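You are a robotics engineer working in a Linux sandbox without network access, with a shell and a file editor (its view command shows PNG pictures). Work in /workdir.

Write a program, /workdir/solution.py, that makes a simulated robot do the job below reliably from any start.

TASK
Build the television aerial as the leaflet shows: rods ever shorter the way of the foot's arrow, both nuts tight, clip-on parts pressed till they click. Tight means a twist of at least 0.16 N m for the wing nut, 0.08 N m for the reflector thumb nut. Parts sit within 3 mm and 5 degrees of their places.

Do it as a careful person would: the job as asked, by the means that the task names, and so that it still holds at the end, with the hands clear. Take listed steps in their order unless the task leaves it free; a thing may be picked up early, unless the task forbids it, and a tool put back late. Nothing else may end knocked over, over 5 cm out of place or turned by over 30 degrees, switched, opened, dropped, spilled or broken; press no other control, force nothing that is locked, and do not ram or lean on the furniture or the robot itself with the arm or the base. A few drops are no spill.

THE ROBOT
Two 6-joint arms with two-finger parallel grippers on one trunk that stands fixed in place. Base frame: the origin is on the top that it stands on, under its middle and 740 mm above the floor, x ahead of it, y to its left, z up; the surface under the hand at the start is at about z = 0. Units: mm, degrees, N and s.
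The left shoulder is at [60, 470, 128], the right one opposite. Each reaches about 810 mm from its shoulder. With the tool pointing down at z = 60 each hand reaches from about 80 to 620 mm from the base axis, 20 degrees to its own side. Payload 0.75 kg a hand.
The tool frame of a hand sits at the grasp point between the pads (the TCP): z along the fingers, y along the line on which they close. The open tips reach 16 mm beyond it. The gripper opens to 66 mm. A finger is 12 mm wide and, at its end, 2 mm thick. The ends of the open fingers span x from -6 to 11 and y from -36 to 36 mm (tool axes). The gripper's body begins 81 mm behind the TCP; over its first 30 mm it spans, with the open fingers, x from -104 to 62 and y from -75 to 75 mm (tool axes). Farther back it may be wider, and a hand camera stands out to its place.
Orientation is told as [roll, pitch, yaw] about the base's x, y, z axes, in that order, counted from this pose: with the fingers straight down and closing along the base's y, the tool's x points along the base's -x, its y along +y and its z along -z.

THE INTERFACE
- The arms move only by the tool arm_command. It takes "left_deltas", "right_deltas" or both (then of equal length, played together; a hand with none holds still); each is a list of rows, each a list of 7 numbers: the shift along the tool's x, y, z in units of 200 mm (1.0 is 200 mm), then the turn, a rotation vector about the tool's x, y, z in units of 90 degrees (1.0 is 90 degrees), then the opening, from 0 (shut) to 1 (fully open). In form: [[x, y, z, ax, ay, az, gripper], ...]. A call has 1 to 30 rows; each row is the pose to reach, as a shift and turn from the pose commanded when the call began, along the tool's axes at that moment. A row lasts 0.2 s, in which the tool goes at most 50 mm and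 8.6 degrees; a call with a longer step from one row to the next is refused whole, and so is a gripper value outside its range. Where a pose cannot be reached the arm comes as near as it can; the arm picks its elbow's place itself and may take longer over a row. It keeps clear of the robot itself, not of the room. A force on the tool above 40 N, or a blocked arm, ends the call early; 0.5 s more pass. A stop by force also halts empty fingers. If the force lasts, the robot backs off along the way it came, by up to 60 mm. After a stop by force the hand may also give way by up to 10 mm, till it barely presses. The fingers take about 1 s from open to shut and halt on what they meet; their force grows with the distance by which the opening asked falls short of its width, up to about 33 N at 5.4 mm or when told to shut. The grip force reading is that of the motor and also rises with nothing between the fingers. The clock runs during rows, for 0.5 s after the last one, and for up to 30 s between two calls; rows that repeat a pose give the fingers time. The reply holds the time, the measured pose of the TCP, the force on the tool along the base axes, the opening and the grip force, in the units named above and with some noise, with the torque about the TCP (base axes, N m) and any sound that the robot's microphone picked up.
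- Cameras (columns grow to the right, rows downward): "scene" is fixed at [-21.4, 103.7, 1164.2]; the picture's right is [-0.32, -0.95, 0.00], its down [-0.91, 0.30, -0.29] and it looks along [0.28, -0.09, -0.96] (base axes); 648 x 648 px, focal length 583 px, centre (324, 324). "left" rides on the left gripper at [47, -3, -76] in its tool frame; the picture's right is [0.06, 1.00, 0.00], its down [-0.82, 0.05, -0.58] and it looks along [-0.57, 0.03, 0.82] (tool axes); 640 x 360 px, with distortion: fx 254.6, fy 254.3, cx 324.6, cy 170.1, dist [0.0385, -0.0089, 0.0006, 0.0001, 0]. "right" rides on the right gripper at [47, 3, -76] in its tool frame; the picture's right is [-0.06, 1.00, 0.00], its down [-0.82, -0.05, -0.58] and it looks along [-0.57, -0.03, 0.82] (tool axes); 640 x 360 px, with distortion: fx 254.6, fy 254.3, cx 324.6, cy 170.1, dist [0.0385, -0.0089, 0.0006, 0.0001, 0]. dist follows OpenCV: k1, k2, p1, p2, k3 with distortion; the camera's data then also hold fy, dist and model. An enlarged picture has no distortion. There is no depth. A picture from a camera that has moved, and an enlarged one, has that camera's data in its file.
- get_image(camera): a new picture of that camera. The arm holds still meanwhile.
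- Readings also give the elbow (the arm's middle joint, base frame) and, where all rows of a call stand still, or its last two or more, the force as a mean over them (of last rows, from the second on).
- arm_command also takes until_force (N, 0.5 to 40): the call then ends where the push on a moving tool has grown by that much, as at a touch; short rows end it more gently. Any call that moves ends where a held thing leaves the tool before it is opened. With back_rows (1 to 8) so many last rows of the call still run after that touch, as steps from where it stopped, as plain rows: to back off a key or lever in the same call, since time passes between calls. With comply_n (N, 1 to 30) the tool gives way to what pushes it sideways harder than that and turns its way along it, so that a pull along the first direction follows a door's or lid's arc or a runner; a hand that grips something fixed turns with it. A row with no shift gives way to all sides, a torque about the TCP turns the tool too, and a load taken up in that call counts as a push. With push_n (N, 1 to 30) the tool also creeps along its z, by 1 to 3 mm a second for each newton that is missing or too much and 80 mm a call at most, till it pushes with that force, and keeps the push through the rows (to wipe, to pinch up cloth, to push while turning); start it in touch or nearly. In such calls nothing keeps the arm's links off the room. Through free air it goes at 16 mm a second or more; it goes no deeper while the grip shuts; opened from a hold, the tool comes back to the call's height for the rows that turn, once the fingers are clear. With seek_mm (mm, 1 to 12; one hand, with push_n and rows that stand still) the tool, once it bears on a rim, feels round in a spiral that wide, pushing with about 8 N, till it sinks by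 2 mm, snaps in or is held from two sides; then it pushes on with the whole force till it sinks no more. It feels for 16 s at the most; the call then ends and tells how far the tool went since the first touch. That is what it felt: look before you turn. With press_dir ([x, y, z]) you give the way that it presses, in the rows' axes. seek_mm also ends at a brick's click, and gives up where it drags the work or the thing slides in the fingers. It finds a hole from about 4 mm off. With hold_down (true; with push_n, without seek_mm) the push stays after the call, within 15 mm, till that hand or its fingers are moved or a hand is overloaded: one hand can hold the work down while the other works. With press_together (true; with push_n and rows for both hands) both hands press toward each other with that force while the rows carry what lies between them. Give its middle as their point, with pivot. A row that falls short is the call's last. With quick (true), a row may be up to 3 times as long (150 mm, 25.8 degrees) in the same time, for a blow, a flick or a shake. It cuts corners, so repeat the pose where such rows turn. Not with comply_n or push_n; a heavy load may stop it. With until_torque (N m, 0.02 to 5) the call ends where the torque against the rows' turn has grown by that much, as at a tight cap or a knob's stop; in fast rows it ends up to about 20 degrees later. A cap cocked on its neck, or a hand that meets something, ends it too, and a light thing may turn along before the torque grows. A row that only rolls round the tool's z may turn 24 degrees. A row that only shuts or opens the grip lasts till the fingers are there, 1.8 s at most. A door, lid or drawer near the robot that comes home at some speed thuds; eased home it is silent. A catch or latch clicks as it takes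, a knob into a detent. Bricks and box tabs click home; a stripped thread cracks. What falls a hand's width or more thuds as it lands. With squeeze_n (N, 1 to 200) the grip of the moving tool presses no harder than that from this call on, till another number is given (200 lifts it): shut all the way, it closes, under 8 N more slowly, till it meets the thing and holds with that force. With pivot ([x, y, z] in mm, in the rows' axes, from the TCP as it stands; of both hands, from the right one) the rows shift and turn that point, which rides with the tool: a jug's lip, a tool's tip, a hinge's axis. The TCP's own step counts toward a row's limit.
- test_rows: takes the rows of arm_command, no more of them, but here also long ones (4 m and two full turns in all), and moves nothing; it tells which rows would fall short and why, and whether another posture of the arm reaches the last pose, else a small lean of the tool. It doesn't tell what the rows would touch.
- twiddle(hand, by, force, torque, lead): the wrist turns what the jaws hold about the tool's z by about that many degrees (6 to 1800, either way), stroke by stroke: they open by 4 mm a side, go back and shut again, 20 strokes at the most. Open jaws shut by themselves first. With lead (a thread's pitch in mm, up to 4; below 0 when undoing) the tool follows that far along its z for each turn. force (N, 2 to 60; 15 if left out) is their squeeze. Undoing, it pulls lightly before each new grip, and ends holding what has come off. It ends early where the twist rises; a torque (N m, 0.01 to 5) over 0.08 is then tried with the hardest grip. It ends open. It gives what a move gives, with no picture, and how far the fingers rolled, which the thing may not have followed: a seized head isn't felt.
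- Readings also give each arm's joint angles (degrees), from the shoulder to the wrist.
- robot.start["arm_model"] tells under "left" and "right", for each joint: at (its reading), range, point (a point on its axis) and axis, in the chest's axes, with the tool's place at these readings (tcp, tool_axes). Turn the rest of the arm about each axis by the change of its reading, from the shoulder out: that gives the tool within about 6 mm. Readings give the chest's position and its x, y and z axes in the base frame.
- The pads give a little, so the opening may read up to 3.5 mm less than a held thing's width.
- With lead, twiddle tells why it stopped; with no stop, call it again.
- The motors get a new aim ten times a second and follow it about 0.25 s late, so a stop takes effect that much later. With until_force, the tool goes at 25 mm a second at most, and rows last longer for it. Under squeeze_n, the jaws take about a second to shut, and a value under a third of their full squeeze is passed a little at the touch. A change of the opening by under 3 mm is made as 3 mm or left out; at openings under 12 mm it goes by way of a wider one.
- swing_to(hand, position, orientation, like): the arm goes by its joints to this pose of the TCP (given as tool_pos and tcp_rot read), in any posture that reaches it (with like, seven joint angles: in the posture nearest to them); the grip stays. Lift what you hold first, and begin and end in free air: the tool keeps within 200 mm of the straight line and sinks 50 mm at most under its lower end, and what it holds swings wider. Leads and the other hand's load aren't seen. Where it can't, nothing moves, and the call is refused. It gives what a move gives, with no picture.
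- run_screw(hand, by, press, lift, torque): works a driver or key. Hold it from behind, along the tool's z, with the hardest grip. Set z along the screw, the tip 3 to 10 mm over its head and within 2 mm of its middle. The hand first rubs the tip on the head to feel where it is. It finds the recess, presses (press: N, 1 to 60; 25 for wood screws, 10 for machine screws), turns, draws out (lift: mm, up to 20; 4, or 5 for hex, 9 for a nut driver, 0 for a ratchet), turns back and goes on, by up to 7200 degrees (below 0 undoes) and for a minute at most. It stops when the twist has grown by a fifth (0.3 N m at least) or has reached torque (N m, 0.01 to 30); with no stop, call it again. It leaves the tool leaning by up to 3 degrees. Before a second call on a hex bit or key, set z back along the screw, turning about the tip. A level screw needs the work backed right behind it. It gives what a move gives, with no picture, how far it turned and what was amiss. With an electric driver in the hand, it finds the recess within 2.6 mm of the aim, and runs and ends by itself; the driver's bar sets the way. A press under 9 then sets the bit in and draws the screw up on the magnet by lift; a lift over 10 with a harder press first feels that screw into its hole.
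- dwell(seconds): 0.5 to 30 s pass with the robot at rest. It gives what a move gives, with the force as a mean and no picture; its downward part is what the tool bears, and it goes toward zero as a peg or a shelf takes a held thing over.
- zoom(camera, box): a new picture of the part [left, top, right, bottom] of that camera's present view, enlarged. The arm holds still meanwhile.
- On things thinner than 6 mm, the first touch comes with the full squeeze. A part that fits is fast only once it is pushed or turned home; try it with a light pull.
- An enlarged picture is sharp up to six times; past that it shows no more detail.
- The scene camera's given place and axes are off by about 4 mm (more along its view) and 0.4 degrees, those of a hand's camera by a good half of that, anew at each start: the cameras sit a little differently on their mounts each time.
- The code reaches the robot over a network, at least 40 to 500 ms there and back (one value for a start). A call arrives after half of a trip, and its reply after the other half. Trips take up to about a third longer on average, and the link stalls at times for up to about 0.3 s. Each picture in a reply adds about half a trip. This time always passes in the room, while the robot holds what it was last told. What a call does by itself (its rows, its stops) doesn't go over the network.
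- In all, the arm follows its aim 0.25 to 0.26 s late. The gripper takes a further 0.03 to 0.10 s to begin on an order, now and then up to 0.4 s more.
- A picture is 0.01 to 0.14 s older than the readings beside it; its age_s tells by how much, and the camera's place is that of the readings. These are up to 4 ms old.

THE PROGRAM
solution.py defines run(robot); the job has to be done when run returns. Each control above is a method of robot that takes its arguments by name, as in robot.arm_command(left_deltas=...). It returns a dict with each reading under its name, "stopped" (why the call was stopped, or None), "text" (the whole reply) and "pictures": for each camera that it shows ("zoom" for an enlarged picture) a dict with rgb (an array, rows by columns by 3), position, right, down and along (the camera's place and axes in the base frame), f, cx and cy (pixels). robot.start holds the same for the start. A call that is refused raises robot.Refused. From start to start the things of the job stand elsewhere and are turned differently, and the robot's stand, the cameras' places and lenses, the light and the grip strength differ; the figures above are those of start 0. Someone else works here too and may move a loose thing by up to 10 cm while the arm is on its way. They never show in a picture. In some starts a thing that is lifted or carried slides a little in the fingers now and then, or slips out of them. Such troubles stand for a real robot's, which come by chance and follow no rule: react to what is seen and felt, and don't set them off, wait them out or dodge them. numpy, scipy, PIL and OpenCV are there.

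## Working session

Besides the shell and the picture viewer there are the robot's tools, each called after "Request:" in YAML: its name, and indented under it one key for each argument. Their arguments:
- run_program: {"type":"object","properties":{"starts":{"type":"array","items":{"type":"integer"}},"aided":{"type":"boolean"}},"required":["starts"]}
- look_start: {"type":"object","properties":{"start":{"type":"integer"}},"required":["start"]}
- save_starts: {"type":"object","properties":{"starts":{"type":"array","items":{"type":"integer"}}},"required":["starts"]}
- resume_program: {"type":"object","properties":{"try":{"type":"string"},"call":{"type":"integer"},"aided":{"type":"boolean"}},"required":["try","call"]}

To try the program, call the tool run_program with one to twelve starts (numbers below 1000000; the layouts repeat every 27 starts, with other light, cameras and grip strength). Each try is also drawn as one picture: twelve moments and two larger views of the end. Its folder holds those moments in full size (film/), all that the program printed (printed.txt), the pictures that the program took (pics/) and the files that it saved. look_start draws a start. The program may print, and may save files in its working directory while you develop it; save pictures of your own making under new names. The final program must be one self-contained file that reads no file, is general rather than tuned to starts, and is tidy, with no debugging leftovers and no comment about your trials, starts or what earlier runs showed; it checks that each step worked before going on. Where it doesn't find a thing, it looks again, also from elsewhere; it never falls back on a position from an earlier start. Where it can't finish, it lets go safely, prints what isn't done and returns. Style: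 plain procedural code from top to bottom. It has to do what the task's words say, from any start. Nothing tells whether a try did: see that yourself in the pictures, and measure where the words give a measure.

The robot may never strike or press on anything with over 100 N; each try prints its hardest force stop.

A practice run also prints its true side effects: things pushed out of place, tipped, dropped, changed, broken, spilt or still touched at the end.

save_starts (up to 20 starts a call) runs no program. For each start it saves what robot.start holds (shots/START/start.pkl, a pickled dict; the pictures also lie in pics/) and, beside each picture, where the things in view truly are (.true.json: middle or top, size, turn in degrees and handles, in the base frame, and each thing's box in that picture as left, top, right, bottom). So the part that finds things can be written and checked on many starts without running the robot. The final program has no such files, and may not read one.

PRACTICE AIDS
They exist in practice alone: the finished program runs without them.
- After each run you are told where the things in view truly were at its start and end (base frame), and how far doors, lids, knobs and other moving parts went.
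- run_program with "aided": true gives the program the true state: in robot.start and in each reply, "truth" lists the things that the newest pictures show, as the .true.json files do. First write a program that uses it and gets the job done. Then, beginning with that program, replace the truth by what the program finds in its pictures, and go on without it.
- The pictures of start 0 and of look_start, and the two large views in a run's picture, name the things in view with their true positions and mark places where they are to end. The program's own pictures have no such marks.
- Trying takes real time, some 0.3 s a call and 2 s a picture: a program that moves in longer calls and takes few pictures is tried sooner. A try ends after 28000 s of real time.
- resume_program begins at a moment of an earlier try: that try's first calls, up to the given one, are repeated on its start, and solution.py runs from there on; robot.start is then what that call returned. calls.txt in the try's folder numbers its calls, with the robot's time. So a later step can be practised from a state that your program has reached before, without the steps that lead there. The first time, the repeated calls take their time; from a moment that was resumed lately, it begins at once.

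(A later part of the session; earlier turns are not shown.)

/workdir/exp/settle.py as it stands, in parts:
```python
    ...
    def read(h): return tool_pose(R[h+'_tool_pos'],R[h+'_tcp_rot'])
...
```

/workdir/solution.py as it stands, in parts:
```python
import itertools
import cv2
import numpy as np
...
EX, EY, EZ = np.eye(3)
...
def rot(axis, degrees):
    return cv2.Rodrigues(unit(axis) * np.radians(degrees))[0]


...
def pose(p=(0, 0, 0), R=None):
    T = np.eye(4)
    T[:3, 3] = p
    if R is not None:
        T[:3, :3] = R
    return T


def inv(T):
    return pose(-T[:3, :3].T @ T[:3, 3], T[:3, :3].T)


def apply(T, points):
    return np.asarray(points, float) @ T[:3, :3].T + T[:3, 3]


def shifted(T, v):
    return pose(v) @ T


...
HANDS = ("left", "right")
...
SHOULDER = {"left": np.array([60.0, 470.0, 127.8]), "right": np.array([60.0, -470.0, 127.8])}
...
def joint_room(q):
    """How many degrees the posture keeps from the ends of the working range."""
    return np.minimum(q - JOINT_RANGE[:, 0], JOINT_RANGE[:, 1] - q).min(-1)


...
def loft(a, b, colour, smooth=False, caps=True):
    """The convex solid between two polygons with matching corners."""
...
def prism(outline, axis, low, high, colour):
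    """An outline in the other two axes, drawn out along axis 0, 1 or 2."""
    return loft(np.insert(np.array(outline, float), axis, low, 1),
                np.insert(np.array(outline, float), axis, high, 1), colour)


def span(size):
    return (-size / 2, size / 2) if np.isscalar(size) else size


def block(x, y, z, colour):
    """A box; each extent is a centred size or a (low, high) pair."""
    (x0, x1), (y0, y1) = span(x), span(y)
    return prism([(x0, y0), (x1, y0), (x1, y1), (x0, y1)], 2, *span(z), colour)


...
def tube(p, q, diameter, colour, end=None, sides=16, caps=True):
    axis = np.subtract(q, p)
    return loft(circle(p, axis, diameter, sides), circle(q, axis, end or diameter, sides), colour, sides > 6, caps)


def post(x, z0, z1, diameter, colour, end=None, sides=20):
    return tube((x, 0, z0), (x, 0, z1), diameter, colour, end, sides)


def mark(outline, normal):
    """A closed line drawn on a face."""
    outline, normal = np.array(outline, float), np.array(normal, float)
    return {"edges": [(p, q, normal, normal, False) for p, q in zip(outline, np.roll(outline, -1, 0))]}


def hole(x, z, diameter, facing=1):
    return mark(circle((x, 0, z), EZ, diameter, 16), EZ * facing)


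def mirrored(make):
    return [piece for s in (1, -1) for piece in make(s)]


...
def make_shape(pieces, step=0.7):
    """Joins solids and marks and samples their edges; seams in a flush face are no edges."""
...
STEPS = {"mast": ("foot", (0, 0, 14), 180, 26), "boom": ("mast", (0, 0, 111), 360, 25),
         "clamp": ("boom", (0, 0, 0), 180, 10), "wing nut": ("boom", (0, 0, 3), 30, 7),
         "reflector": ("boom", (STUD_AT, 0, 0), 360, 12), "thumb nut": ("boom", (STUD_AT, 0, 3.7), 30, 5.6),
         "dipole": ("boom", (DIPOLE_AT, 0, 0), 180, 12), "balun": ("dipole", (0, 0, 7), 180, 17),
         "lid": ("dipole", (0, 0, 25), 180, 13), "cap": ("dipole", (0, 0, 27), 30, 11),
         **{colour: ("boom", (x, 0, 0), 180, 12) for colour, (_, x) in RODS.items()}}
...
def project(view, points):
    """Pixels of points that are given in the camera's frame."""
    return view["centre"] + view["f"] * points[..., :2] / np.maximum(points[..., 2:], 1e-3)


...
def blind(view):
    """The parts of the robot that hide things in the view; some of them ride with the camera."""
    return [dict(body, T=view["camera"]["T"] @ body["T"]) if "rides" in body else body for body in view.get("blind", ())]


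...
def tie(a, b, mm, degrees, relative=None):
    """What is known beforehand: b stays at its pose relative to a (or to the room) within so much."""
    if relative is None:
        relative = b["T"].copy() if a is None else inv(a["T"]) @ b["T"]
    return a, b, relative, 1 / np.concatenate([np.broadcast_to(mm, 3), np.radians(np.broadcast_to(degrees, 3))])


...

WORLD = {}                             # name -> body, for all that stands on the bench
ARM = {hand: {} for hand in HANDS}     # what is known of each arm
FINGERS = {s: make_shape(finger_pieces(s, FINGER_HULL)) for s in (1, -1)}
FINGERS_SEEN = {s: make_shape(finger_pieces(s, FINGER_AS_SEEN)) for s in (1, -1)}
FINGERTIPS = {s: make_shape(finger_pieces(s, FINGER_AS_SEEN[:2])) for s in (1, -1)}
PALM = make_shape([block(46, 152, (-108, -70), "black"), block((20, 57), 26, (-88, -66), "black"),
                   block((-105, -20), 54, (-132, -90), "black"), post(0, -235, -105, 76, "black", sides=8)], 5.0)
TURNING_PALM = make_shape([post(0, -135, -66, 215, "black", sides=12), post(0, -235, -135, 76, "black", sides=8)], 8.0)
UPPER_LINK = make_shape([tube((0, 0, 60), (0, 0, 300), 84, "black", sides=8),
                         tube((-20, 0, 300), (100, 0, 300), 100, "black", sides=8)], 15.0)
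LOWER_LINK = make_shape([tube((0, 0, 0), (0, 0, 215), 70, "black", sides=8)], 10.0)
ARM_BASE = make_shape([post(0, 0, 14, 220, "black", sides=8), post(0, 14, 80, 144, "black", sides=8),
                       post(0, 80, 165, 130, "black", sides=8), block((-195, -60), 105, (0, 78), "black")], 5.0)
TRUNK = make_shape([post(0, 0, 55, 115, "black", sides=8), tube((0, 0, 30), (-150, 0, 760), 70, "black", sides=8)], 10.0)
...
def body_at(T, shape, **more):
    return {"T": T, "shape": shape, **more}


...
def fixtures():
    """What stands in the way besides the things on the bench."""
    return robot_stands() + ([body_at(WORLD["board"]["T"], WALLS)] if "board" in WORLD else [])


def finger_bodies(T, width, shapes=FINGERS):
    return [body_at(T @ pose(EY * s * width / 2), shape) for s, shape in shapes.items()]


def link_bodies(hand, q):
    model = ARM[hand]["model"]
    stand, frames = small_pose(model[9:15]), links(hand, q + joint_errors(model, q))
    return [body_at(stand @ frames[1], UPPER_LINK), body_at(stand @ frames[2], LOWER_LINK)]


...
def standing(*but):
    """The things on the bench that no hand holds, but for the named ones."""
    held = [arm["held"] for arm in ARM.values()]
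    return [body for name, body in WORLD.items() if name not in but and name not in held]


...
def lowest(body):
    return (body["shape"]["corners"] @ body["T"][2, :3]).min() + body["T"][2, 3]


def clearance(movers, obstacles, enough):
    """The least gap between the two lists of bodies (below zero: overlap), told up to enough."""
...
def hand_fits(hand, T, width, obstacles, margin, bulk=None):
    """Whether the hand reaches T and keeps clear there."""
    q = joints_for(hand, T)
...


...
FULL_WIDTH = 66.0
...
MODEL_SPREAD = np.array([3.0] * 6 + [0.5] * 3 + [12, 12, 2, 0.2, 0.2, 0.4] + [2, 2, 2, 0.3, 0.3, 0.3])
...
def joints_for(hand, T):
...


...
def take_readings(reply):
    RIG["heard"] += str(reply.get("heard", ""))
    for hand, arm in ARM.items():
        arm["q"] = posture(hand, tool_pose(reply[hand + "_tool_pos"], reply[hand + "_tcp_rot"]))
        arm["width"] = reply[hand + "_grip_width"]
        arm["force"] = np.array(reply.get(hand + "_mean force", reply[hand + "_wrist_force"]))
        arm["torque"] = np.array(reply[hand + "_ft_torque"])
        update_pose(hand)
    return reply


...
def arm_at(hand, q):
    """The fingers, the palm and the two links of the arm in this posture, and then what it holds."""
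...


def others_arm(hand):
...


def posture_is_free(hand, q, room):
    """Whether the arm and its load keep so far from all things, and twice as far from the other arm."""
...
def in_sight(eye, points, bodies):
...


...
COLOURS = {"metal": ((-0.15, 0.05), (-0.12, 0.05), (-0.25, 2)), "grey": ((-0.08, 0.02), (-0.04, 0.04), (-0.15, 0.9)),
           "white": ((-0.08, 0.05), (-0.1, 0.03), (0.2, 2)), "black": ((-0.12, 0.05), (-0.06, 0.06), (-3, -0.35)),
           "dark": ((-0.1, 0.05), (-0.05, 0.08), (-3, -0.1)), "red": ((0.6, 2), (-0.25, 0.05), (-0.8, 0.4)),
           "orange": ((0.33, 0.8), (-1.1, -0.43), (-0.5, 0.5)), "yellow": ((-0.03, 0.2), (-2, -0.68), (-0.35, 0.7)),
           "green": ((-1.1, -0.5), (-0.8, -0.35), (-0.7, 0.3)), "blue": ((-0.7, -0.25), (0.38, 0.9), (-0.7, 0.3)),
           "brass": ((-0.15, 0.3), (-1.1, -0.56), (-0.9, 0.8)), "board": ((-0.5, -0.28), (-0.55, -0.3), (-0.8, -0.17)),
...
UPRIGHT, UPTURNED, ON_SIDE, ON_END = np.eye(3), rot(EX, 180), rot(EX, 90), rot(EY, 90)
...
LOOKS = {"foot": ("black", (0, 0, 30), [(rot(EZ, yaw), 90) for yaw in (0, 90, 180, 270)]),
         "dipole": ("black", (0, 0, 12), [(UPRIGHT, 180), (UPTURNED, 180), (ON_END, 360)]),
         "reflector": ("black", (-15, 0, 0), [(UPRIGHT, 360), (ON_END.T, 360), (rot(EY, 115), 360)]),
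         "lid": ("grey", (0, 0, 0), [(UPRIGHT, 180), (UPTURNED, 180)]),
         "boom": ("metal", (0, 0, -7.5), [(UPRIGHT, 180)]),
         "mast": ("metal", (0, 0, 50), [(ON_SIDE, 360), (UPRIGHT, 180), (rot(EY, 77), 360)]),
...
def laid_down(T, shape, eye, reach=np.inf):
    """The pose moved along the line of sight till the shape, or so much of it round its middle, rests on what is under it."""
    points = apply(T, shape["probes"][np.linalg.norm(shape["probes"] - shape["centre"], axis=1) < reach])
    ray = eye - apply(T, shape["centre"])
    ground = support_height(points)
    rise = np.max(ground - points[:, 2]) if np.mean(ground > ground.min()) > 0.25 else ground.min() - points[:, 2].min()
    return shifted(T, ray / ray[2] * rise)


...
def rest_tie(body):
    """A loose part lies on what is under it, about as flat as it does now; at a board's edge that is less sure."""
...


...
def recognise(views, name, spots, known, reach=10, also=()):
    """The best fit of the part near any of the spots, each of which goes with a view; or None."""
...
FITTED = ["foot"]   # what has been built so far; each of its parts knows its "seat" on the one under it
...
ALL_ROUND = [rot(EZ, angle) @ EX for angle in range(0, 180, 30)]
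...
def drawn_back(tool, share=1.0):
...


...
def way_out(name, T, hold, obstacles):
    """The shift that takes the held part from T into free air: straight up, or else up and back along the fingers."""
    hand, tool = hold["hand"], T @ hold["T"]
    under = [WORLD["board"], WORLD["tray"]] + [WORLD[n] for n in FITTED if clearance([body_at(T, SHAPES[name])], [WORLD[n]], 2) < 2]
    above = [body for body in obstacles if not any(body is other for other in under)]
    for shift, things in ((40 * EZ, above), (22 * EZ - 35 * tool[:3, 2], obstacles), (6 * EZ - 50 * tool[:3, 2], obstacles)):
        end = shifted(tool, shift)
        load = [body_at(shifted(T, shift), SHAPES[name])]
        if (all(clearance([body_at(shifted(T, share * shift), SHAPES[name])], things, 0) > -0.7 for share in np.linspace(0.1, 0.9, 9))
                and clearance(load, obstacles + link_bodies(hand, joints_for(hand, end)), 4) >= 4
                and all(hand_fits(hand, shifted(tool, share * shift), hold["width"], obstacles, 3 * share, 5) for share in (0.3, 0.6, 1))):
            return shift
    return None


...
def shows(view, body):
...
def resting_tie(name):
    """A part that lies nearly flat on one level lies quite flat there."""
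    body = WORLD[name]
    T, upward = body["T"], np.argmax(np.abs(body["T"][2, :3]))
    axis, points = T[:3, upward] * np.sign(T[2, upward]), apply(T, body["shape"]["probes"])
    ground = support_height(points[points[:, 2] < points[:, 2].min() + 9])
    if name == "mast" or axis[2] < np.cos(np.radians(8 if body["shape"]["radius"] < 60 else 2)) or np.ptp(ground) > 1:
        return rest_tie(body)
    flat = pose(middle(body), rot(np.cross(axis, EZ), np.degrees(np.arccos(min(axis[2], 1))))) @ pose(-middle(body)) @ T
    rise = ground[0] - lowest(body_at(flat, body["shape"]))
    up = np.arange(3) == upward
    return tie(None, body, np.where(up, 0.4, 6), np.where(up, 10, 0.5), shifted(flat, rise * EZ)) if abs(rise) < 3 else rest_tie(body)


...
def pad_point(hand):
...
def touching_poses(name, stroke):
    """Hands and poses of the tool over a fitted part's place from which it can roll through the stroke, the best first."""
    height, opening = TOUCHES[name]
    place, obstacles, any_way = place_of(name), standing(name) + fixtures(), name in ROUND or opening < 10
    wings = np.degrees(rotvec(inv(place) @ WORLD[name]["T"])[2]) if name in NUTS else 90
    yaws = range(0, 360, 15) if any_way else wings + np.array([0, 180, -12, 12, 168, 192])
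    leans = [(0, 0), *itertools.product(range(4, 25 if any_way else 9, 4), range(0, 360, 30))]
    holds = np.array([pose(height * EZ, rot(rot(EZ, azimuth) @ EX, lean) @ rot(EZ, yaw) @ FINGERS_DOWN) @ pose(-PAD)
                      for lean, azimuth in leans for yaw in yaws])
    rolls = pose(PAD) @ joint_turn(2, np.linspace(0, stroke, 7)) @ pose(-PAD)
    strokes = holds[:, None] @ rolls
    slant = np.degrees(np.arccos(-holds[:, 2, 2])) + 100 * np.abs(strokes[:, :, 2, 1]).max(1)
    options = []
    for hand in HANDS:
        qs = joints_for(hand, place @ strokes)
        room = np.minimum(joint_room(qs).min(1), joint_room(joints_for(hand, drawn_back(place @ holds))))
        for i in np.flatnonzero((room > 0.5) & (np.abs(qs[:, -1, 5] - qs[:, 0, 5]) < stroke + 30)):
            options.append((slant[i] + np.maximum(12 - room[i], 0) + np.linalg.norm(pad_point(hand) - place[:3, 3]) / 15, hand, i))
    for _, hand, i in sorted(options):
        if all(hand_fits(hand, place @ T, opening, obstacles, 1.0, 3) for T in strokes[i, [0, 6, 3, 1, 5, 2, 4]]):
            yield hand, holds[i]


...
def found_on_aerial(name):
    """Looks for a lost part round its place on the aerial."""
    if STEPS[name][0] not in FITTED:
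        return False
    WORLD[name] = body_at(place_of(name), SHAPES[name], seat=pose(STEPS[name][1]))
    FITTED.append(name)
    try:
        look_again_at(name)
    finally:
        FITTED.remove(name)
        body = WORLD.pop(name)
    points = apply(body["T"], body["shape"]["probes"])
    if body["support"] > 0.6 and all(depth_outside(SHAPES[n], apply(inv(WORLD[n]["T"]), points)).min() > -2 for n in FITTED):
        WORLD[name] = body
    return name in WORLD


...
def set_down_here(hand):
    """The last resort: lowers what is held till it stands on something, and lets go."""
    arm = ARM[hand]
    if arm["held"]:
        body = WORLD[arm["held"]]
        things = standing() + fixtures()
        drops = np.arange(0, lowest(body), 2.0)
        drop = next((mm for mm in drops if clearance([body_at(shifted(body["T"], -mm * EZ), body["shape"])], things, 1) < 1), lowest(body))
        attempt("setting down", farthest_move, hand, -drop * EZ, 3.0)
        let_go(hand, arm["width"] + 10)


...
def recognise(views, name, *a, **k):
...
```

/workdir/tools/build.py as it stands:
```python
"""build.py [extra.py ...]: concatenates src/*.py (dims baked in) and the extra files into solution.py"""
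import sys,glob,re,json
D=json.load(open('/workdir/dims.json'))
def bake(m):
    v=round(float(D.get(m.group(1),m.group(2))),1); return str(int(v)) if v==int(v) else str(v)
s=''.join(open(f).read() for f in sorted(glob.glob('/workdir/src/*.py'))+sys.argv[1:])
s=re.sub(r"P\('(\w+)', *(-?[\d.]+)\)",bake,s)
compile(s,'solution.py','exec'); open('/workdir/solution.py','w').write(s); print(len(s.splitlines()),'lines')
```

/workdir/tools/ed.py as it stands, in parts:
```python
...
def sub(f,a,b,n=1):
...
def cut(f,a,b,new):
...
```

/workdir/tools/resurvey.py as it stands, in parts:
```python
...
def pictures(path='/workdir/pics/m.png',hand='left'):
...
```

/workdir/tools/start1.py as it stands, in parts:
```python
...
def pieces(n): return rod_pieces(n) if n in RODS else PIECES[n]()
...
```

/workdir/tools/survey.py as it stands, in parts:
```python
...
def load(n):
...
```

```bash
cd /workdir && cp -r src /tmp/src_1720 && python tools/build.py && cp solution.py /tmp/clean_before.py && sed -n '/the kit (x/,/^SOFT/p' solution.py; awk 'length>130' solution.py | wc -l; awk 'length>120' solution.py | wc -l; python -m pyflakes solution.py 2>&1 | head; grep -n '"terms"\|\bresidual=\|sigma=' -r src tools exp | head; cat tools/dev.py; cat tools/ed.py
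```

```text
2735 lines
# ---------------------------------------------------------------- the kit (x: the way of the arrow, z: up)

RODS = {"red": (200, -55), "orange": (188, 44), "yellow": (176, 84),
        "green": (164, 124), "blue": (152, 164), "white": (140, 202)}  # length, place on the boom
STUD_AT, DIPOLE_AT = -170, -120


def channel(x, width, leg, web, colour, gap=None):
    """An upturned U that straddles the boom; z = 0 is where it lies on the boom."""
    inner, outer = (gap or 15.5) / 2, width / 2
    return [block(x, width, (0, web), colour)] + mirrored(lambda s: [prism(
        [(s * inner, 0), (s * outer, 0), (s * outer, -leg), (s * (inner + 1.7), -leg),
         (s * inner, 1.7 - leg)], 0, *span(x), colour)])


def walls(x, y, wall, z, colour):
    return mirrored(lambda s: [block(sorted((s * x / 2, s * (x / 2 - wall))), y, z, colour),
                               block(x - 2 * wall, sorted((s * y / 2, s * (y / 2 - wall))), z, colour)])


def rod_pieces(colour):
    half, height = RODS[colour][0] / 2, 8.7
    return channel(14, 21.9, 12, 12.8, colour) + [
        tube((0, -half, height), (0, half, height), 5.4, "metal", sides=12)]


def foot_pieces():
    top, outer, inner = 11.7, 30.6, 22.9
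    arrow = [(50, -4), (80, -4), (80, -11), (100, 0),
             (80, 11), (80, 4), (50, 4)]
    across = 26.2
    return [block(240, 110, (0, top), "dark"), mark([(x, y, top) for x, y in arrow], EZ)] + mirrored(
        lambda s: [block(sorted((s * inner / 2, s * outer / 2)), across, (top, 40), "black"),
                   block(across, sorted((s * inner / 2, s * outer / 2)), (top, 40), "black")])


def mast_pieces():
    low, seat, rim = 92, 96, 102
    width, inner = 22, 15.5
    return [block(20, 20, (0, low), "metal"), block(64, width, (low, seat), "black"),
            post(0, seat, 119, 5, "metal", sides=12), post(0, 119, 121, 4, "metal", sides=12)] + mirrored(
        lambda s: [block(64, sorted((s * inner / 2, s * width / 2)), (seat, rim), "black")])


def boom_pieces():
    pegs = [-120, -55, 44, 84, 124, 164, 202]
    return [block(420, 15, (-15, 0), "metal"), hole(0, 0, 5.5), hole(0, -15, 5.5, -1),
            post(-170, 0, 9.3, 4, "metal", sides=10)] + [
        post(x, 0, 2, 3.6, "metal", sides=10) for x in pegs]


def clamp_pieces():
    web = 3
    return channel(30, 22, 8, web, "metal") + [
        hole(0, web, 5.5), hole(0, 0, 5.5, -1)]


def wing_nut_pieces():
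    wing = [(6, 1.5), (17, 8.3), (18, 16),
            (11, 17), (5, 9)]
    hub = 9
    return [post(0, 0, hub, 13.8, "metal"), hole(0, hub, 5.6), hole(0, 0, 5.6, -1)] + mirrored(
        lambda s: [prism([(s * x, z) for x, z in wing], 1, *span(3), "metal")])


def reflector_pieces():
    back, web, width = -40, 3.7, 22
    bars = (14, 47, 80)
    x = -34
    return channel((back, 10), width, 12, web, "black") + [
        block((-40, -28), 14.6, (web, 88.5), "black"),
        hole(0, web, 4.4)] + [
        tube((x, -125, z), (x, 125, z), 5.6, "metal", sides=12) for z in bars]


def thumb_nut_pieces():
    collar = 4
    return [post(0, 0, collar, 11, "brass"), post(0, collar, 14, 16.1, "brass"),
            hole(0, 14, 4.5), hole(0, 0, 4.5, -1)]


def dipole_pieces():
    floor, rim, z, x, reach = 7, 24, 11.5, 11, 102
    bend = [(x * np.cos(a), reach + x * np.sin(a), z) for a in np.radians([0, 45, 90, 135, 180])]
    path = [(x, 22, z)] + bend + [(-x, 22, z)]
    loop = mirrored(lambda s: [tube(np.multiply(p, (1, s, 1)), np.multiply(q, (1, s, 1)), 5.2, "metal", sides=10,
                                    caps=False) for p, q in zip(path, path[1:])])
    return (channel(30, 22, 12, 3.5, "black")
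            + [block(38, 44, (3.5, floor), "black")] + walls(38, 44, 3, (floor, rim), "black") + loop)


def balun_pieces():
    board, nut, neck = 1.8, 11.5, 26.6
    hexagon = [(6.5 * np.cos(a), 6.5 * np.sin(a)) for a in np.radians(np.arange(6) * 60)]
    return [block(31.2, 37.1, (0, board), "board"), prism(hexagon, 2, board, nut, "mixed"),
            post(0, nut, neck, 9.4, "brass"), post(0, neck, 31, 9.4, "brass", end=4.2)] + mirrored(
        lambda s: [block(11.7, sorted((s * 10, s * 15.8)), (board, 5.5), "mixed")])


def lid_pieces():
    top, skirt = 2.4, 7.4
    x, y = 43.1, 49.1
    return [block(x, y, (0, top), "grey"), hole(0, top, 10.3), hole(0, 0, 10.3, -1)] + walls(
        x, y, 2, (-skirt, 0), "grey")


def cap_pieces():
    d, h = 16, 14.9
    return [post(0, 0, h, d, "red"), post(0, h, 17, d, "red", end=11.6), hole(0, 0, 10, -1)]


def finger_pieces(s, sections):
    """One finger, with y = 0 at its pad, from its cross-sections (z, x from, x to, y from, y to)."""
    rings = [[(x0, s * y0, z), (x1, s * y0, z), (x1, s * y1, z), (x0, s * y1, z)] for z, x0, x1, y0, y1 in sections]
    return [loft(a, b, "black") for a, b in zip(rings, rings[1:])]


FINGER_AS_SEEN = [(16, -1.4, 8.7, -0.4, 0.2), (-30, -14.9, 18.2, 2.7, 19.7), (-50, -29, 30, 5.5, 26), (-81, -25, 25, 7, 27)]
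FINGER_HULL = [(16.3, -2, 9.3, -0.2, 1.2), (-50, -29.5, 30.5, 3, 27), (-81, -27, 27, 4, 28)]


def board_pieces():
    top, w = 20, 14
    rests = [((240, 445), 45), ((-338, -302), 20),
             ((-423, -367), 20)]
    x, y, a, b, c, h = -255, -111.5, 11, 16.6, 9, 18
    holder = mirrored(lambda s: [block(sorted((x + s * a, x + s * b)), (y - c, y + c), (8, h), "wood"),
                                 block((x - c, x + c), sorted((y + s * a, y + s * b)), (8, h), "wood")])
    return [block(899.4, 339.4, (0, 8), "mat")] + holder + [
        block(along, (at - w / 2, at + w / 2), (8, top), "wood") for along, at in rests]


def leaflet_pieces():
    """The card on its stand; it faces -y."""
    return [prism([(0, 6), (153, 260), (153, 0), (0, 0)], 0, -210, 210, "white")]


def tray_pieces():
    return [block(170, 340, (0, 8), "mat")]


PIECES = {"board": board_pieces, "tray": tray_pieces, "leaflet": leaflet_pieces, "foot": foot_pieces, "mast": mast_pieces,
          "boom": boom_pieces, "clamp": clamp_pieces,
          "wing nut": wing_nut_pieces, "reflector": reflector_pieces, "thumb nut": thumb_nut_pieces,
          "dipole": dipole_pieces, "balun": balun_pieces, "lid": lid_pieces, "cap": cap_pieces}
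SHAPES = {name: make_shape(pieces(), 2.0 if name in ("board", "tray", "leaflet") else 0.7) for name, pieces in PIECES.items()}
SHAPES.update({colour: make_shape(rod_pieces(colour)) for colour in RODS})

# The leaflet's steps in order. For each part: what it goes on, its place there, the turn after which it fits again,
# and how far over its place it first meets what it goes on.
STEPS = {"mast": ("foot", (0, 0, 14), 180, 26), "boom": ("mast", (0, 0, 111), 360, 25),
         "clamp": ("boom", (0, 0, 0), 180, 10), "wing nut": ("boom", (0, 0, 3), 30, 7),
         "reflector": ("boom", (STUD_AT, 0, 0), 360, 12), "thumb nut": ("boom", (STUD_AT, 0, 3.7), 30, 5.6),
         "dipole": ("boom", (DIPOLE_AT, 0, 0), 180, 12), "balun": ("dipole", (0, 0, 7), 180, 17),
         "lid": ("dipole", (0, 0, 25), 180, 13), "cap": ("dipole", (0, 0, 27), 30, 11),
         **{colour: ("boom", (x, 0, 0), 180, 12) for colour, (_, x) in RODS.items()}}
ROUND = ("thumb nut", "cap")
SOFT = {"cap": 4}   # parts that give in a grip, and how hard they may be squeezed
23
88
python3.13: No module named pyflakes
src/30_vision.py:169:        m.update(guide=None, weight=odds.sum(1) / (odds.sum(1) + 0.15), residual=residual, sigma=sigma)
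src/30_vision.py:175:        m["terms"] = (B, G, local, weight)
import sys,os,json,pickle,glob,time
sys.path.insert(0,'/workdir/tools')
from sheet import sheet
DIMS=json.load(open('/workdir/dims.json')) if os.path.exists('/workdir/dims.json') else {}
USED={}
def P(name,v):
    v=DIMS.get(name,v); USED[name]=v; return v
for _f in sorted(glob.glob('/workdir/src/*.py')): exec(compile(open(_f).read(),_f,'exec'))
np.set_printoptions(precision=2,suppress=True,linewidth=200)
def draw(view,bodies,others=(),gamma=0.7,most=1500):
    im=(255*(np.clip(view['image'][...,::-1],0,255)/255.)**gamma).astype(np.uint8).copy()
    for b in bodies:
        i,px,n,d=outline(view,b,list(bodies)+list(others),most)
        for u,v in np.round(px).astype(int): im[v,u]=(255,0,255)
    return im
import os
def _p(f): return f if os.path.exists(f) else f'/workdir/src/{f}.py'
def sub(f,a,b,n=1):
    f=_p(f); s=open(f).read(); assert a in s,(f,a); open(f,'w').write(s.replace(a,b) if n==0 else s.replace(a,b,n))
def cut(f,a,b,new):
    f=_p(f); s=open(f).read(); i=s.index(a); j=s.index(b,i) if b else len(s); open(f,'w').write(s[:i]+new+s[j:])
```

```bash
cd /workdir && cat > /tmp/p.py <<'E'
import sys,re,json,glob; sys.path.insert(0,'tools')
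from ed import *
D=json.load(open('/workdir/dims.json'))
def bake(m):
    v=round(float(D.get(m.group(1),m.group(2))),1); return str(int(v)) if v==int(v) else str(v)
for f in glob.glob('src/*.py'):
    s=open(f).read(); open(f,'w').write(re.sub(r"P\('(\w+)', *(-?[\d.]+)\)",bake,s))
cut('20_parts','# ------','# The leaflet\'s steps in order','''
# ---------------------------------------------------------------- the kit (mm; x: the way of the arrow, z: up)

RODS = {"red": (200, -55), "orange": (188, 44), "yellow": (176, 84),
        "green": (164, 124), "blue": (152, 164), "white": (140, 202)}   # length, place on the boom
STUD_AT, DIPOLE_AT = -170, -120


def channel(x, width, leg, web, colour):
    """An upturned U that straddles the boom; z = 0 is where it lies on the boom."""
    inner, outer, chamfer = 7.75, width / 2, 1.7
    side = [(inner, 0), (outer, 0), (outer, -leg), (inner + chamfer, -leg), (inner, chamfer - leg)]
    return [block(x, width, (0, web), colour)] + mirrored(lambda s: [prism([(s * y, z) for y, z in side], 0, *span(x), colour)])


def walls(x, y, wall, z, colour):
    return mirrored(lambda s: [block(sorted((s * x / 2, s * (x / 2 - wall))), y, z, colour),
                               block(x - 2 * wall, sorted((s * y / 2, s * (y / 2 - wall))), z, colour)])


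def bore(low, high, diameter):
    return [hole(0, high, diameter), hole(0, low, diameter, -1)]


def rod_pieces(colour):
    half = RODS[colour][0] / 2
    return channel(14, 21.9, 12, 12.8, colour) + [tube((0, -half, 8.7), (0, half, 8.7), 5.4, "metal", sides=12)]


def foot_pieces():
    top, arrow = 11.7, [(50, -4), (80, -4), (80, -11), (100, 0), (80, 11), (80, 4), (50, 4)]
    socket = mirrored(lambda s: [block(sorted((s * 11.45, s * 15.3)), 26.2, (top, 40), "black"),
                                 block(26.2, sorted((s * 11.45, s * 15.3)), (top, 40), "black")])
    return [block(240, 110, (0, top), "dark"), mark([(x, y, top) for x, y in arrow], EZ)] + socket


def mast_pieces():
    bolt = [post(0, 96, 119, 5, "metal", sides=12), post(0, 119, 121, 4, "metal", sides=12)]
    cheeks = mirrored(lambda s: [block(64, sorted((s * 7.75, s * 11)), (96, 102), "black")])
    return [block(20, 20, (0, 92), "metal"), block(64, 22, (92, 96), "black")] + bolt + cheeks


def boom_pieces():
    pegs = [post(x, 0, 2, 3.6, "metal", sides=10) for x in [DIPOLE_AT] + [x for _, x in RODS.values()]]
    return [block(420, 15, (-15, 0), "metal"), *bore(-15, 0, 5.5), post(STUD_AT, 0, 9.3, 4, "metal", sides=10)] + pegs


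def clamp_pieces():
    return channel(30, 22, 8, 3, "metal") + bore(0, 3, 5.5)


def wing_nut_pieces():
    wing = [(6, 1.5), (17, 8.3), (18, 16), (11, 17), (5, 9)]
    wings = mirrored(lambda s: [prism([(s * x, z) for x, z in wing], 1, *span(3), "metal")])
    return [post(0, 0, 9, 13.8, "metal"), *bore(0, 9, 5.6)] + wings


def reflector_pieces():
    bars = [tube((-34, -125, z), (-34, 125, z), 5.6, "metal", sides=12) for z in (14, 47, 80)]
    return channel((-40, 10), 22, 12, 3.7, "black") + [block((-40, -28), 14.6, (3.7, 88.5), "black"), hole(0, 3.7, 4.4)] + bars


def thumb_nut_pieces():
    return [post(0, 0, 4, 11, "brass"), post(0, 4, 14, 16.1, "brass"), *bore(0, 14, 4.5)]


def dipole_pieces():
    bend = [(11 * np.cos(a), 102 + 11 * np.sin(a)) for a in np.radians([0, 45, 90, 135, 180])]
    path = [(11, 22)] + bend + [(-11, 22)]
    loop = mirrored(lambda s: [tube((p[0], s * p[1], 11.5), (q[0], s * q[1], 11.5), 5.2, "metal", sides=10, caps=False)
                               for p, q in zip(path, path[1:])])
    box = [block(38, 44, (3.5, 7), "black")] + walls(38, 44, 3, (7, 24), "black")
    return channel(30, 22, 12, 3.5, "black") + box + loop


def balun_pieces():
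    hexagon = [(6.5 * np.cos(a), 6.5 * np.sin(a)) for a in np.radians(np.arange(6) * 60)]
    socket = [prism(hexagon, 2, 1.8, 11.5, "mixed"), post(0, 11.5, 26.6, 9.4, "brass"), post(0, 26.6, 31, 9.4, "brass", end=4.2)]
    coils = mirrored(lambda s: [block(11.7, sorted((s * 10, s * 15.8)), (1.8, 5.5), "mixed")])
    return [block(31.2, 37.1, (0, 1.8), "board")] + socket + coils


def lid_pieces():
    return [block(43.1, 49.1, (0, 2.4), "grey"), *bore(0, 2.4, 10.3)] + walls(43.1, 49.1, 2, (-7.4, 0), "grey")


def cap_pieces():
    return [post(0, 0, 14.9, 16, "red"), post(0, 14.9, 17, 16, "red", end=11.6), hole(0, 0, 10, -1)]


def board_pieces():
    """The board that the kit comes on, with its holder for the mast and its rests for the rods, dipole and reflector."""
    x, y = -255, -111.5
    holder = mirrored(lambda s: [block(sorted((x + s * 11, x + s * 16.6)), (y - 9, y + 9), (8, 18), "wood"),
                                 block((x - 9, x + 9), sorted((y + s * 11, y + s * 16.6)), (8, 18), "wood")])
    rests = [block(along, (at - 7, at + 7), (8, 20), "wood")
             for along, at in (((240, 445), 45), ((-338, -302), 20), ((-423, -367), 20))]
    return [block(899.4, 339.4, (0, 8), "mat")] + holder + rests


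def tray_pieces():
    return [block(170, 340, (0, 8), "mat")]


def leaflet_pieces():
    """The card on its stand; it faces -y."""
    return [prism([(0, 6), (153, 260), (153, 0), (0, 0)], 0, -210, 210, "white")]


PIECES = {"board": board_pieces, "tray": tray_pieces, "leaflet": leaflet_pieces, "foot": foot_pieces, "mast": mast_pieces,
          "boom": boom_pieces, "clamp": clamp_pieces, "wing nut": wing_nut_pieces, "reflector": reflector_pieces,
          "thumb nut": thumb_nut_pieces, "dipole": dipole_pieces, "balun": balun_pieces, "lid": lid_pieces, "cap": cap_pieces}
SHAPES = {name: make_shape(pieces(), 2.0 if name in ("board", "tray", "leaflet") else 0.7) for name, pieces in PIECES.items()}
SHAPES.update({colour: make_shape(rod_pieces(colour)) for colour in RODS})

''')
sub('40_space','''WORLD = {}                             # name -> body, for all that stands on the bench
ARM = {hand: {} for hand in HANDS}     # what is known of each arm
''','''WORLD = {}                             # name -> body, for all that stands on the bench
ARM = {hand: {} for hand in HANDS}     # what is known of each arm


def finger_pieces(s, sections):
    """One finger, with y = 0 at its pad, from its cross-sections (z, x from, x to, y from, y to)."""
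    rings = [[(x0, s * y0, z), (x1, s * y0, z), (x1, s * y1, z), (x0, s * y1, z)] for z, x0, x1, y0, y1 in sections]
    return [loft(a, b, "black") for a, b in zip(rings, rings[1:])]


FINGER_AS_SEEN = [(16, -1.4, 8.7, -0.4, 0.2), (-30, -14.9, 18.2, 2.7, 19.7), (-50, -29, 30, 5.5, 26), (-81, -25, 25, 7, 27)]
FINGER_HULL = [(16.3, -2, 9.3, -0.2, 1.2), (-50, -29.5, 30.5, 3, 27), (-81, -27, 27, 4, 28)]
''')
sub('30_vision',', residual=residual, sigma=sigma)',')')
sub('30_vision','        m["terms"] = (B, G, local, weight)\n','')
E
python /tmp/p.py && python tools/build.py && cat > /tmp/cmp.py <<'E'
import numpy as np
A,B={},{}
exec(open('/tmp/clean_before.py').read(),A); exec(open('/workdir/solution.py').read(),B)
for n in A['SHAPES']:
    a,b=A['SHAPES'][n],B['SHAPES'][n]
    print(n,[k for k in ('points','planes','probes','na') if a[k].shape!=b[k].shape or not np.allclose(a[k],b[k])],end='; ')
E
python /tmp/cmp.py; awk 'length>130 {print FILENAME": "FNR": "$0}' src/*.py
```

```text
2711 lines
board []; tray []; leaflet []; foot []; mast []; boom []; clamp []; wing nut []; reflector []; thumb nut []; dipole []; balun []; lid []; cap []; red []; orange []; yellow []; green []; blue []; white []; src/40_space.py: 38:     return [body_at(stands["left"], TRUNK)] + [body_at(T @ pose(SHOULDER[hand] * [1, 1, 0]), ARM_BASE) for hand, T in stands.items()]
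src/50_arm.py: 71:         arm.update(model=np.zeros(len(MODEL_SPREAD)), trim=np.eye(4), held=None, hold=None, among=None, opening=FULL_WIDTH, known=False,
src/50_arm.py: 83:     sag, sticking = np.array([0, 0.58 + 0.9 * reach, 0.37, 0, 0.05, 0]), np.array([0.17, 0.46 + 0.58 * reach, 0.37, 0.16, 0.16, 0.17])
src/50_arm.py: 271:     if joint_room(end) <= 0 or clearance(arm_at(hand, end), others_arm(hand), apart) < apart or not posture_is_free(hand, end, 0.5):
src/70_find.py: 27:          **{colour: (colour, (0, 0, 2), [(UPRIGHT, 180), (ON_END, 360), (rot(EY, 120), 360), (UPTURNED, 180)]) for colour in RODS},
src/70_find.py: 129:         colours = [np.where(level["free"], likeness(level["tint"], c), np.float32(0.25)) if c in wanted else None for c in COLOURS]
src/70_find.py: 201:     strength[rows, columns] *= 1 - 0.3 * np.tanh(np.hypot(*((columns, rows) - centres[patches[rows, columns]].T)) / (scale * size))
src/70_find.py: 206:         out.append((strength[v, u], level["camera"]["T"][:3, 3] * [1, 1, 0] + [*((u, v) - level["centre"]) * [1, -1] / scale, 12]))
src/70_find.py: 247:             pixels = project(view, apply(inv(view["camera"]["T"]) @ T, shape["points"][index[across]] + slides[:, None, None] * EX))
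src/75_survey.py: 10:     levels = [(view, level_view(view, *view["area"], 1.0 if view["camera"] is SCENE else 0.7)) for view in views if "area" in view]
src/75_survey.py: 124:         seen = np.all((pixels > 0) & (pixels < view["size"]), 1) & in_sight(view["camera"]["T"][:3, 3], points, standing() + blind(view))
src/80_plan.py: 20:            "thumb nut": [((0, 0, z), axis, 16.1, bite, most) for axis in ALL_ROUND for z, bite, most in ((9.5, 3, 30), (7.5, 1.5, -1))]
src/80_plan.py: 108:             if (all(hand_fits(hand, drawn_back(tool, share), width, obstacles, 0.6 + 4 * share, 5) for share in (0, 0.2, 0.4, 0.7, 1))
src/80_plan.py: 117:     under = [WORLD["board"], WORLD["tray"]] + [WORLD[n] for n in FITTED if clearance([body_at(T, SHAPES[name])], [WORLD[n]], 2) < 2]
src/80_plan.py: 122:         if (all(clearance([body_at(shifted(T, share * shift), SHAPES[name])], things, 0) > -0.7 for share in np.linspace(0.1, 0.9, 9))
src/80_plan.py: 124:                 and all(hand_fits(hand, shifted(tool, share * shift), hold["width"], obstacles, 3 * share, 5) for share in (0.3, 0.6, 1))):
src/85_measure.py: 95:     return tie(None, body, np.where(up, 0.4, 6), np.where(up, 10, 0.5), shifted(flat, rise * EZ)) if abs(rise) < 3 else rest_tie(body)
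src/85_measure.py: 123:     for distances, elevations, margin in (((far, far + 50), (65, 50), 30), ((far - 35, far + 20, far + 110), (85, 68, 50, 35), 14)):
src/85_measure.py: 142:         first, found = dict(body), recognise([whole], name, [(whole, apply(before, LOOKS[name][1]))], known, also=[before, body["T"]])
src/89_fasten.py: 72:             options.append((slant[i] + np.maximum(12 - room[i], 0) + np.linalg.norm(pad_point(hand) - place[:3, 3]) / 15, hand, i))
src/89_fasten.py: 185:     return body["support"] > 0.55 and np.hypot(*error[:2, 3]) < 2.4 and error[2, 3] < highest and askew < 4 + 50 / body["shape"]["radius"]
src/89_fasten.py: 244:     WORLD[name].update(seat=pose(STEPS[name][1] + height * EZ, rot(EZ, turn if name in ("boom", "wing nut") else 0)), group="aerial")
src/90_job.py: 22:         drop = next((mm for mm in drops if clearance([body_at(shifted(body["T"], -mm * EZ), body["shape"])], things, 1) < 1), lowest(body))
```

```bash
cd /workdir && cat > /tmp/p.py <<'E'
import sys; sys.path.insert(0,'tools')
from ed import *
sub('00_kin','import itertools\nimport cv2','''"""Builds the television aerial as its leaflet shows.

The parts are known by their shapes, whose edges are fitted to the cameras' pictures. A survey of the bench finds
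them and calibrates both arms. Each part is then looked at from close by, taken (by way of the bench, if it has to
be turned over or handed across), lowered into its place while the other hand's camera watches, and pressed till it
clicks or turned till it is tight. Each step is checked by sight, sound or twist, and done again if it has not worked.
"""
import itertools

import cv2''')
sub('40_space','''    return [body_at(stands["left"], TRUNK)] + [body_at(T @ pose(SHOULDER[hand] * [1, 1, 0]), ARM_BASE) for hand, T in stands.items()]
''','''    bases = [body_at(T @ pose(SHOULDER[hand] * [1, 1, 0]), ARM_BASE) for hand, T in stands.items()]
    return [body_at(stands["left"], TRUNK)] + bases
''')
sub('50_arm','''    for hand, arm in ARM.items():
        arm.update(model=np.zeros(len(MODEL_SPREAD)), trim=np.eye(4), held=None, hold=None, among=None, opening=FULL_WIDTH, known=False,
                   bias=np.zeros(6), samples=[])
''','''    for arm in ARM.values():
        arm.update(model=np.zeros(len(MODEL_SPREAD)),   # the errors of its joints, its stand and its tool
                   samples=[],                          # the measured camera poses that the model is fitted to
                   trim=np.eye(4),                      # what the camera has last added to the modelled pose
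                   bias=np.zeros(6),                    # how far the joints come to rest beyond their command
                   held=None, hold=None,                # the part in the fingers, and the way it was to be held
                   among=None,                          # the fingers' opening while they are down among things
                   opening=FULL_WIDTH)
''')
sub('50_arm','''    sag, sticking = np.array([0, 0.58 + 0.9 * reach, 0.37, 0, 0.05, 0]), np.array([0.17, 0.46 + 0.58 * reach, 0.37, 0.16, 0.16, 0.17])
''','''    sag = np.array([0, 0.58 + 0.9 * reach, 0.37, 0, 0.05, 0])
    sticking = np.array([0.17, 0.46 + 0.58 * reach, 0.37, 0.16, 0.16, 0.17])
''')
sub('50_arm','''    if joint_room(end) <= 0 or clearance(arm_at(hand, end), others_arm(hand), apart) < apart or not posture_is_free(hand, end, 0.5):
''','''    if (joint_room(end) <= 0 or clearance(arm_at(hand, end), others_arm(hand), apart) < apart
            or not posture_is_free(hand, end, 0.5)):
''')
sub('70_find','''(UPTURNED, 180)]) for colour in RODS},''','''(UPTURNED, 180)])
            for colour in RODS},''')
sub('70_find','''np.float32(0.25)) if c in wanted else None for c in COLOURS]''','''np.float32(0.25)) if c in wanted else None
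                   for c in COLOURS]''')
sub('70_find','''    strength[rows, columns] *= 1 - 0.3 * np.tanh(np.hypot(*((columns, rows) - centres[patches[rows, columns]].T)) / (scale * size))
''','''    off_centre = np.hypot(*((columns, rows) - centres[patches[rows, columns]].T))
    strength[rows, columns] *= 1 - 0.3 * np.tanh(off_centre / (scale * size))
''')
sub('70_find','''        out.append((strength[v, u], level["camera"]["T"][:3, 3] * [1, 1, 0] + [*((u, v) - level["centre"]) * [1, -1] / scale, 12]))
''','''        x, y = level["camera"]["T"][:2, 3] + ((u, v) - level["centre"]) * [1, -1] / scale
        out.append((strength[v, u], np.array([x, y, 12])))
''')
sub('70_find','''            pixels = project(view, apply(inv(view["camera"]["T"]) @ T, shape["points"][index[across]] + slides[:, None, None] * EX))
''','''            points = shape["points"][index[across]] + slides[:, None, None] * EX
            pixels = project(view, apply(inv(view["camera"]["T"]) @ T, points))
''')
sub('75_survey',''' else 0.7)) for view in views if "area" in view]''',''' else 0.7))
              for view in views if "area" in view]''')
sub('75_survey','''        seen = np.all((pixels > 0) & (pixels < view["size"]), 1) & in_sight(view["camera"]["T"][:3, 3], points, standing() + blind(view))
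''','''        seen = np.all((pixels > 0) & (pixels < view["size"]), 1)
        seen &= in_sight(view["camera"]["T"][:3, 3], points, standing() + blind(view))
''')
sub('80_plan','''for axis in ALL_ROUND for z, bite, most in ((9.5, 3, 30), (7.5, 1.5, -1))]''','''for axis in ALL_ROUND
                         for z, bite, most in ((9.5, 3, 30), (7.5, 1.5, -1))]''')
sub('80_plan','''            if (all(hand_fits(hand, drawn_back(tool, share), width, obstacles, 0.6 + 4 * share, 5) for share in (0, 0.2, 0.4, 0.7, 1))
                    and clearance(finger_bodies(tool, width), part, 1) >= 1):
''','''            way_in = (hand_fits(hand, drawn_back(tool, t), width, obstacles, 0.6 + 4 * t, 5) for t in (0, 0.2, 0.4, 0.7, 1))
            if all(way_in) and clearance(finger_bodies(tool, width), part, 1) >= 1:
''')
cut('80_plan','''    hand, tool = hold["hand"], T @ hold["T"]
    under =''','''            return shift''','''    hand, tool, shape = hold["hand"], T @ hold["T"], SHAPES[name]
    under = [WORLD["board"], WORLD["tray"]] + [WORLD[n] for n in FITTED if clearance([body_at(T, shape)], [WORLD[n]], 2) < 2]
    above = [body for body in obstacles if not any(body is other for other in under)]
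    for shift, things in ((40 * EZ, above), (22 * EZ - 35 * tool[:3, 2], obstacles), (6 * EZ - 50 * tool[:3, 2], obstacles)):
        end, load = shifted(tool, shift), [body_at(shifted(T, shift), shape)]
        if (all(clearance([body_at(shifted(T, t * shift), shape)], things, 0) > -0.7 for t in np.linspace(0.1, 0.9, 9))
                and clearance(load, obstacles + link_bodies(hand, joints_for(hand, end)), 4) >= 4
                and all(hand_fits(hand, shifted(tool, t * shift), hold["width"], obstacles, 3 * t, 5) for t in (0.3, 0.6, 1))):
''')
sub('85_measure','''    up = np.arange(3) == upward
    return tie(None, body, np.where(up, 0.4, 6), np.where(up, 10, 0.5), shifted(flat, rise * EZ)) if abs(rise) < 3 else rest_tie(body)
''','''    if abs(rise) >= 3:
        return rest_tie(body)
    up = np.arange(3) == upward
    return tie(None, body, np.where(up, 0.4, 6), np.where(up, 10, 0.5), shifted(flat, rise * EZ))
''')
sub('85_measure','''    for distances, elevations, margin in (((far, far + 50), (65, 50), 30), ((far - 35, far + 20, far + 110), (85, 68, 50, 35), 14)):
''','''    for distances, elevations, margin in (((far, far + 50), (65, 50), 30),
                                          ((far - 35, far + 20, far + 110), (85, 68, 50, 35), 14)):
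''')
sub('85_measure','''        first, found = dict(body), recognise([whole], name, [(whole, apply(before, LOOKS[name][1]))], known, also=[before, body["T"]])
''','''        first = dict(body)
        found = recognise([whole], name, [(whole, apply(before, LOOKS[name][1]))], known, also=[before, body["T"]])
''')
sub('89_fasten','''        for i in np.flatnonzero((room > 0.5) & (np.abs(qs[:, -1, 5] - qs[:, 0, 5]) < stroke + 30)):
            options.append((slant[i] + np.maximum(12 - room[i], 0) + np.linalg.norm(pad_point(hand) - place[:3, 3]) / 15, hand, i))
''','''        costs = slant + np.maximum(12 - room, 0) + np.linalg.norm(pad_point(hand) - place[:3, 3]) / 15
        reached = (room > 0.5) & (np.abs(qs[:, -1, 5] - qs[:, 0, 5]) < stroke + 30)
        options += [(costs[i], hand, i) for i in np.flatnonzero(reached)]
''')
sub('89_fasten','''    return body["support"] > 0.55 and np.hypot(*error[:2, 3]) < 2.4 and error[2, 3] < highest and askew < 4 + 50 / body["shape"]["radius"]
''','''    return (body["support"] > 0.55 and np.hypot(*error[:2, 3]) < 2.4 and error[2, 3] < highest
            and askew < 4 + 50 / body["shape"]["radius"])
''')
sub('89_fasten','''    FITTED.append(name)
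    WORLD[name].update(seat=pose(STEPS[name][1] + height * EZ, rot(EZ, turn if name in ("boom", "wing nut") else 0)), group="aerial")
''','''    seat = pose(STEPS[name][1] + height * EZ, rot(EZ, turn if name in ("boom", "wing nut") else 0))
    FITTED.append(name)
    WORLD[name].update(seat=seat, group="aerial")
''')
sub('90_job','''        things = standing() + fixtures()
        drops = np.arange(0, lowest(body), 2.0)
        drop = next((mm for mm in drops if clearance([body_at(shifted(body["T"], -mm * EZ), body["shape"])], things, 1) < 1), lowest(body))
''','''        things, drop = standing() + fixtures(), 0.0
        while drop < lowest(body) and clearance([body_at(shifted(body["T"], -drop * EZ), body["shape"])], things, 1) >= 1:
            drop += 2
''')
E
python /tmp/p.py && python tools/build.py && awk 'length>130' solution.py; cat > /tmp/lint.py <<'E'
import ast,collections,re
s=open('/workdir/solution.py').read(); t=ast.parse(s)
names=collections.Counter(n.id for n in ast.walk(t) if isinstance(n,ast.Name) and isinstance(n.ctx,ast.Load))
for n in t.body:
    if isinstance(n,ast.FunctionDef):
        if not names[n.name]: print('unused function',n.name)
        loads={x.id for x in ast.walk(n) if isinstance(x,ast.Name) and isinstance(x.ctx,ast.Load)}
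        stores={x.id for x in ast.walk(n) if isinstance(x,ast.Name) and isinstance(x.ctx,ast.Store)}|{a.arg for a in n.args.args}
        if stores-loads-{'_'}: print('unused in',n.name,stores-loads-{'_'})
    if isinstance(n,ast.Assign):
        for x in ast.walk(n):
            if isinstance(x,ast.Name) and isinstance(x.ctx,ast.Store) and not names[x.id]: print('unused',x.id)
# optional parameters that no call gives
fs={n.name:n for n in t.body if isinstance(n,ast.FunctionDef)}
given=collections.defaultdict(set)
for c in ast.walk(t):
    if isinstance(c,ast.Call) and isinstance(c.func,ast.Name) and c.func.id in fs:
        a=[x.arg for x in fs[c.func.id].args.args]; star=any(isinstance(x,ast.Starred) for x in c.args)
        given[c.func.id]|=set(a if star else a[:len(c.args)])|{k.arg for k in c.keywords}
for n,f in fs.items():
    a=[x.arg for x in f.args.args]; opt=a[len(a)-len(f.args.defaults):] if f.args.defaults else []
    if set(opt)-given[n]: print('never given',n,set(opt)-given[n])
print('no docstring:',[n for n,f in fs.items() if not ast.get_docstring(f) and f.end_lineno-f.lineno>7])
keys=collections.Counter(re.findall(r'\["([a-z ]+)"\]|get\("([a-z ]+)"|"([a-z ]+)" (?:not )?in ',s)); read={''.join(k) for k in keys}
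print('keys never read:',{k for k in re.findall(r'"([a-z]+)": ',s) if k not in read})
E
python /tmp/lint.py
```

```text
2741 lines
unused _
unused function run
never given scene_view {'points', 'scale'}
never given best_slide {'near'}
never given recognise {'reach'}
no docstring: ['take_readings', 'connect', 'pick_up', 'put_down', 'fit_part', 'do_step']
keys never read: {'red', 'dipole', 'dark', 'wood', 'metal', 'clamp', 'reflector', 'orange', 'lid', 'brass', 'white', 'blue', 'cap', 'black', 'mixed', 'yellow', 'grey', 'balun', 'green', 'bite', 'mast'}
```

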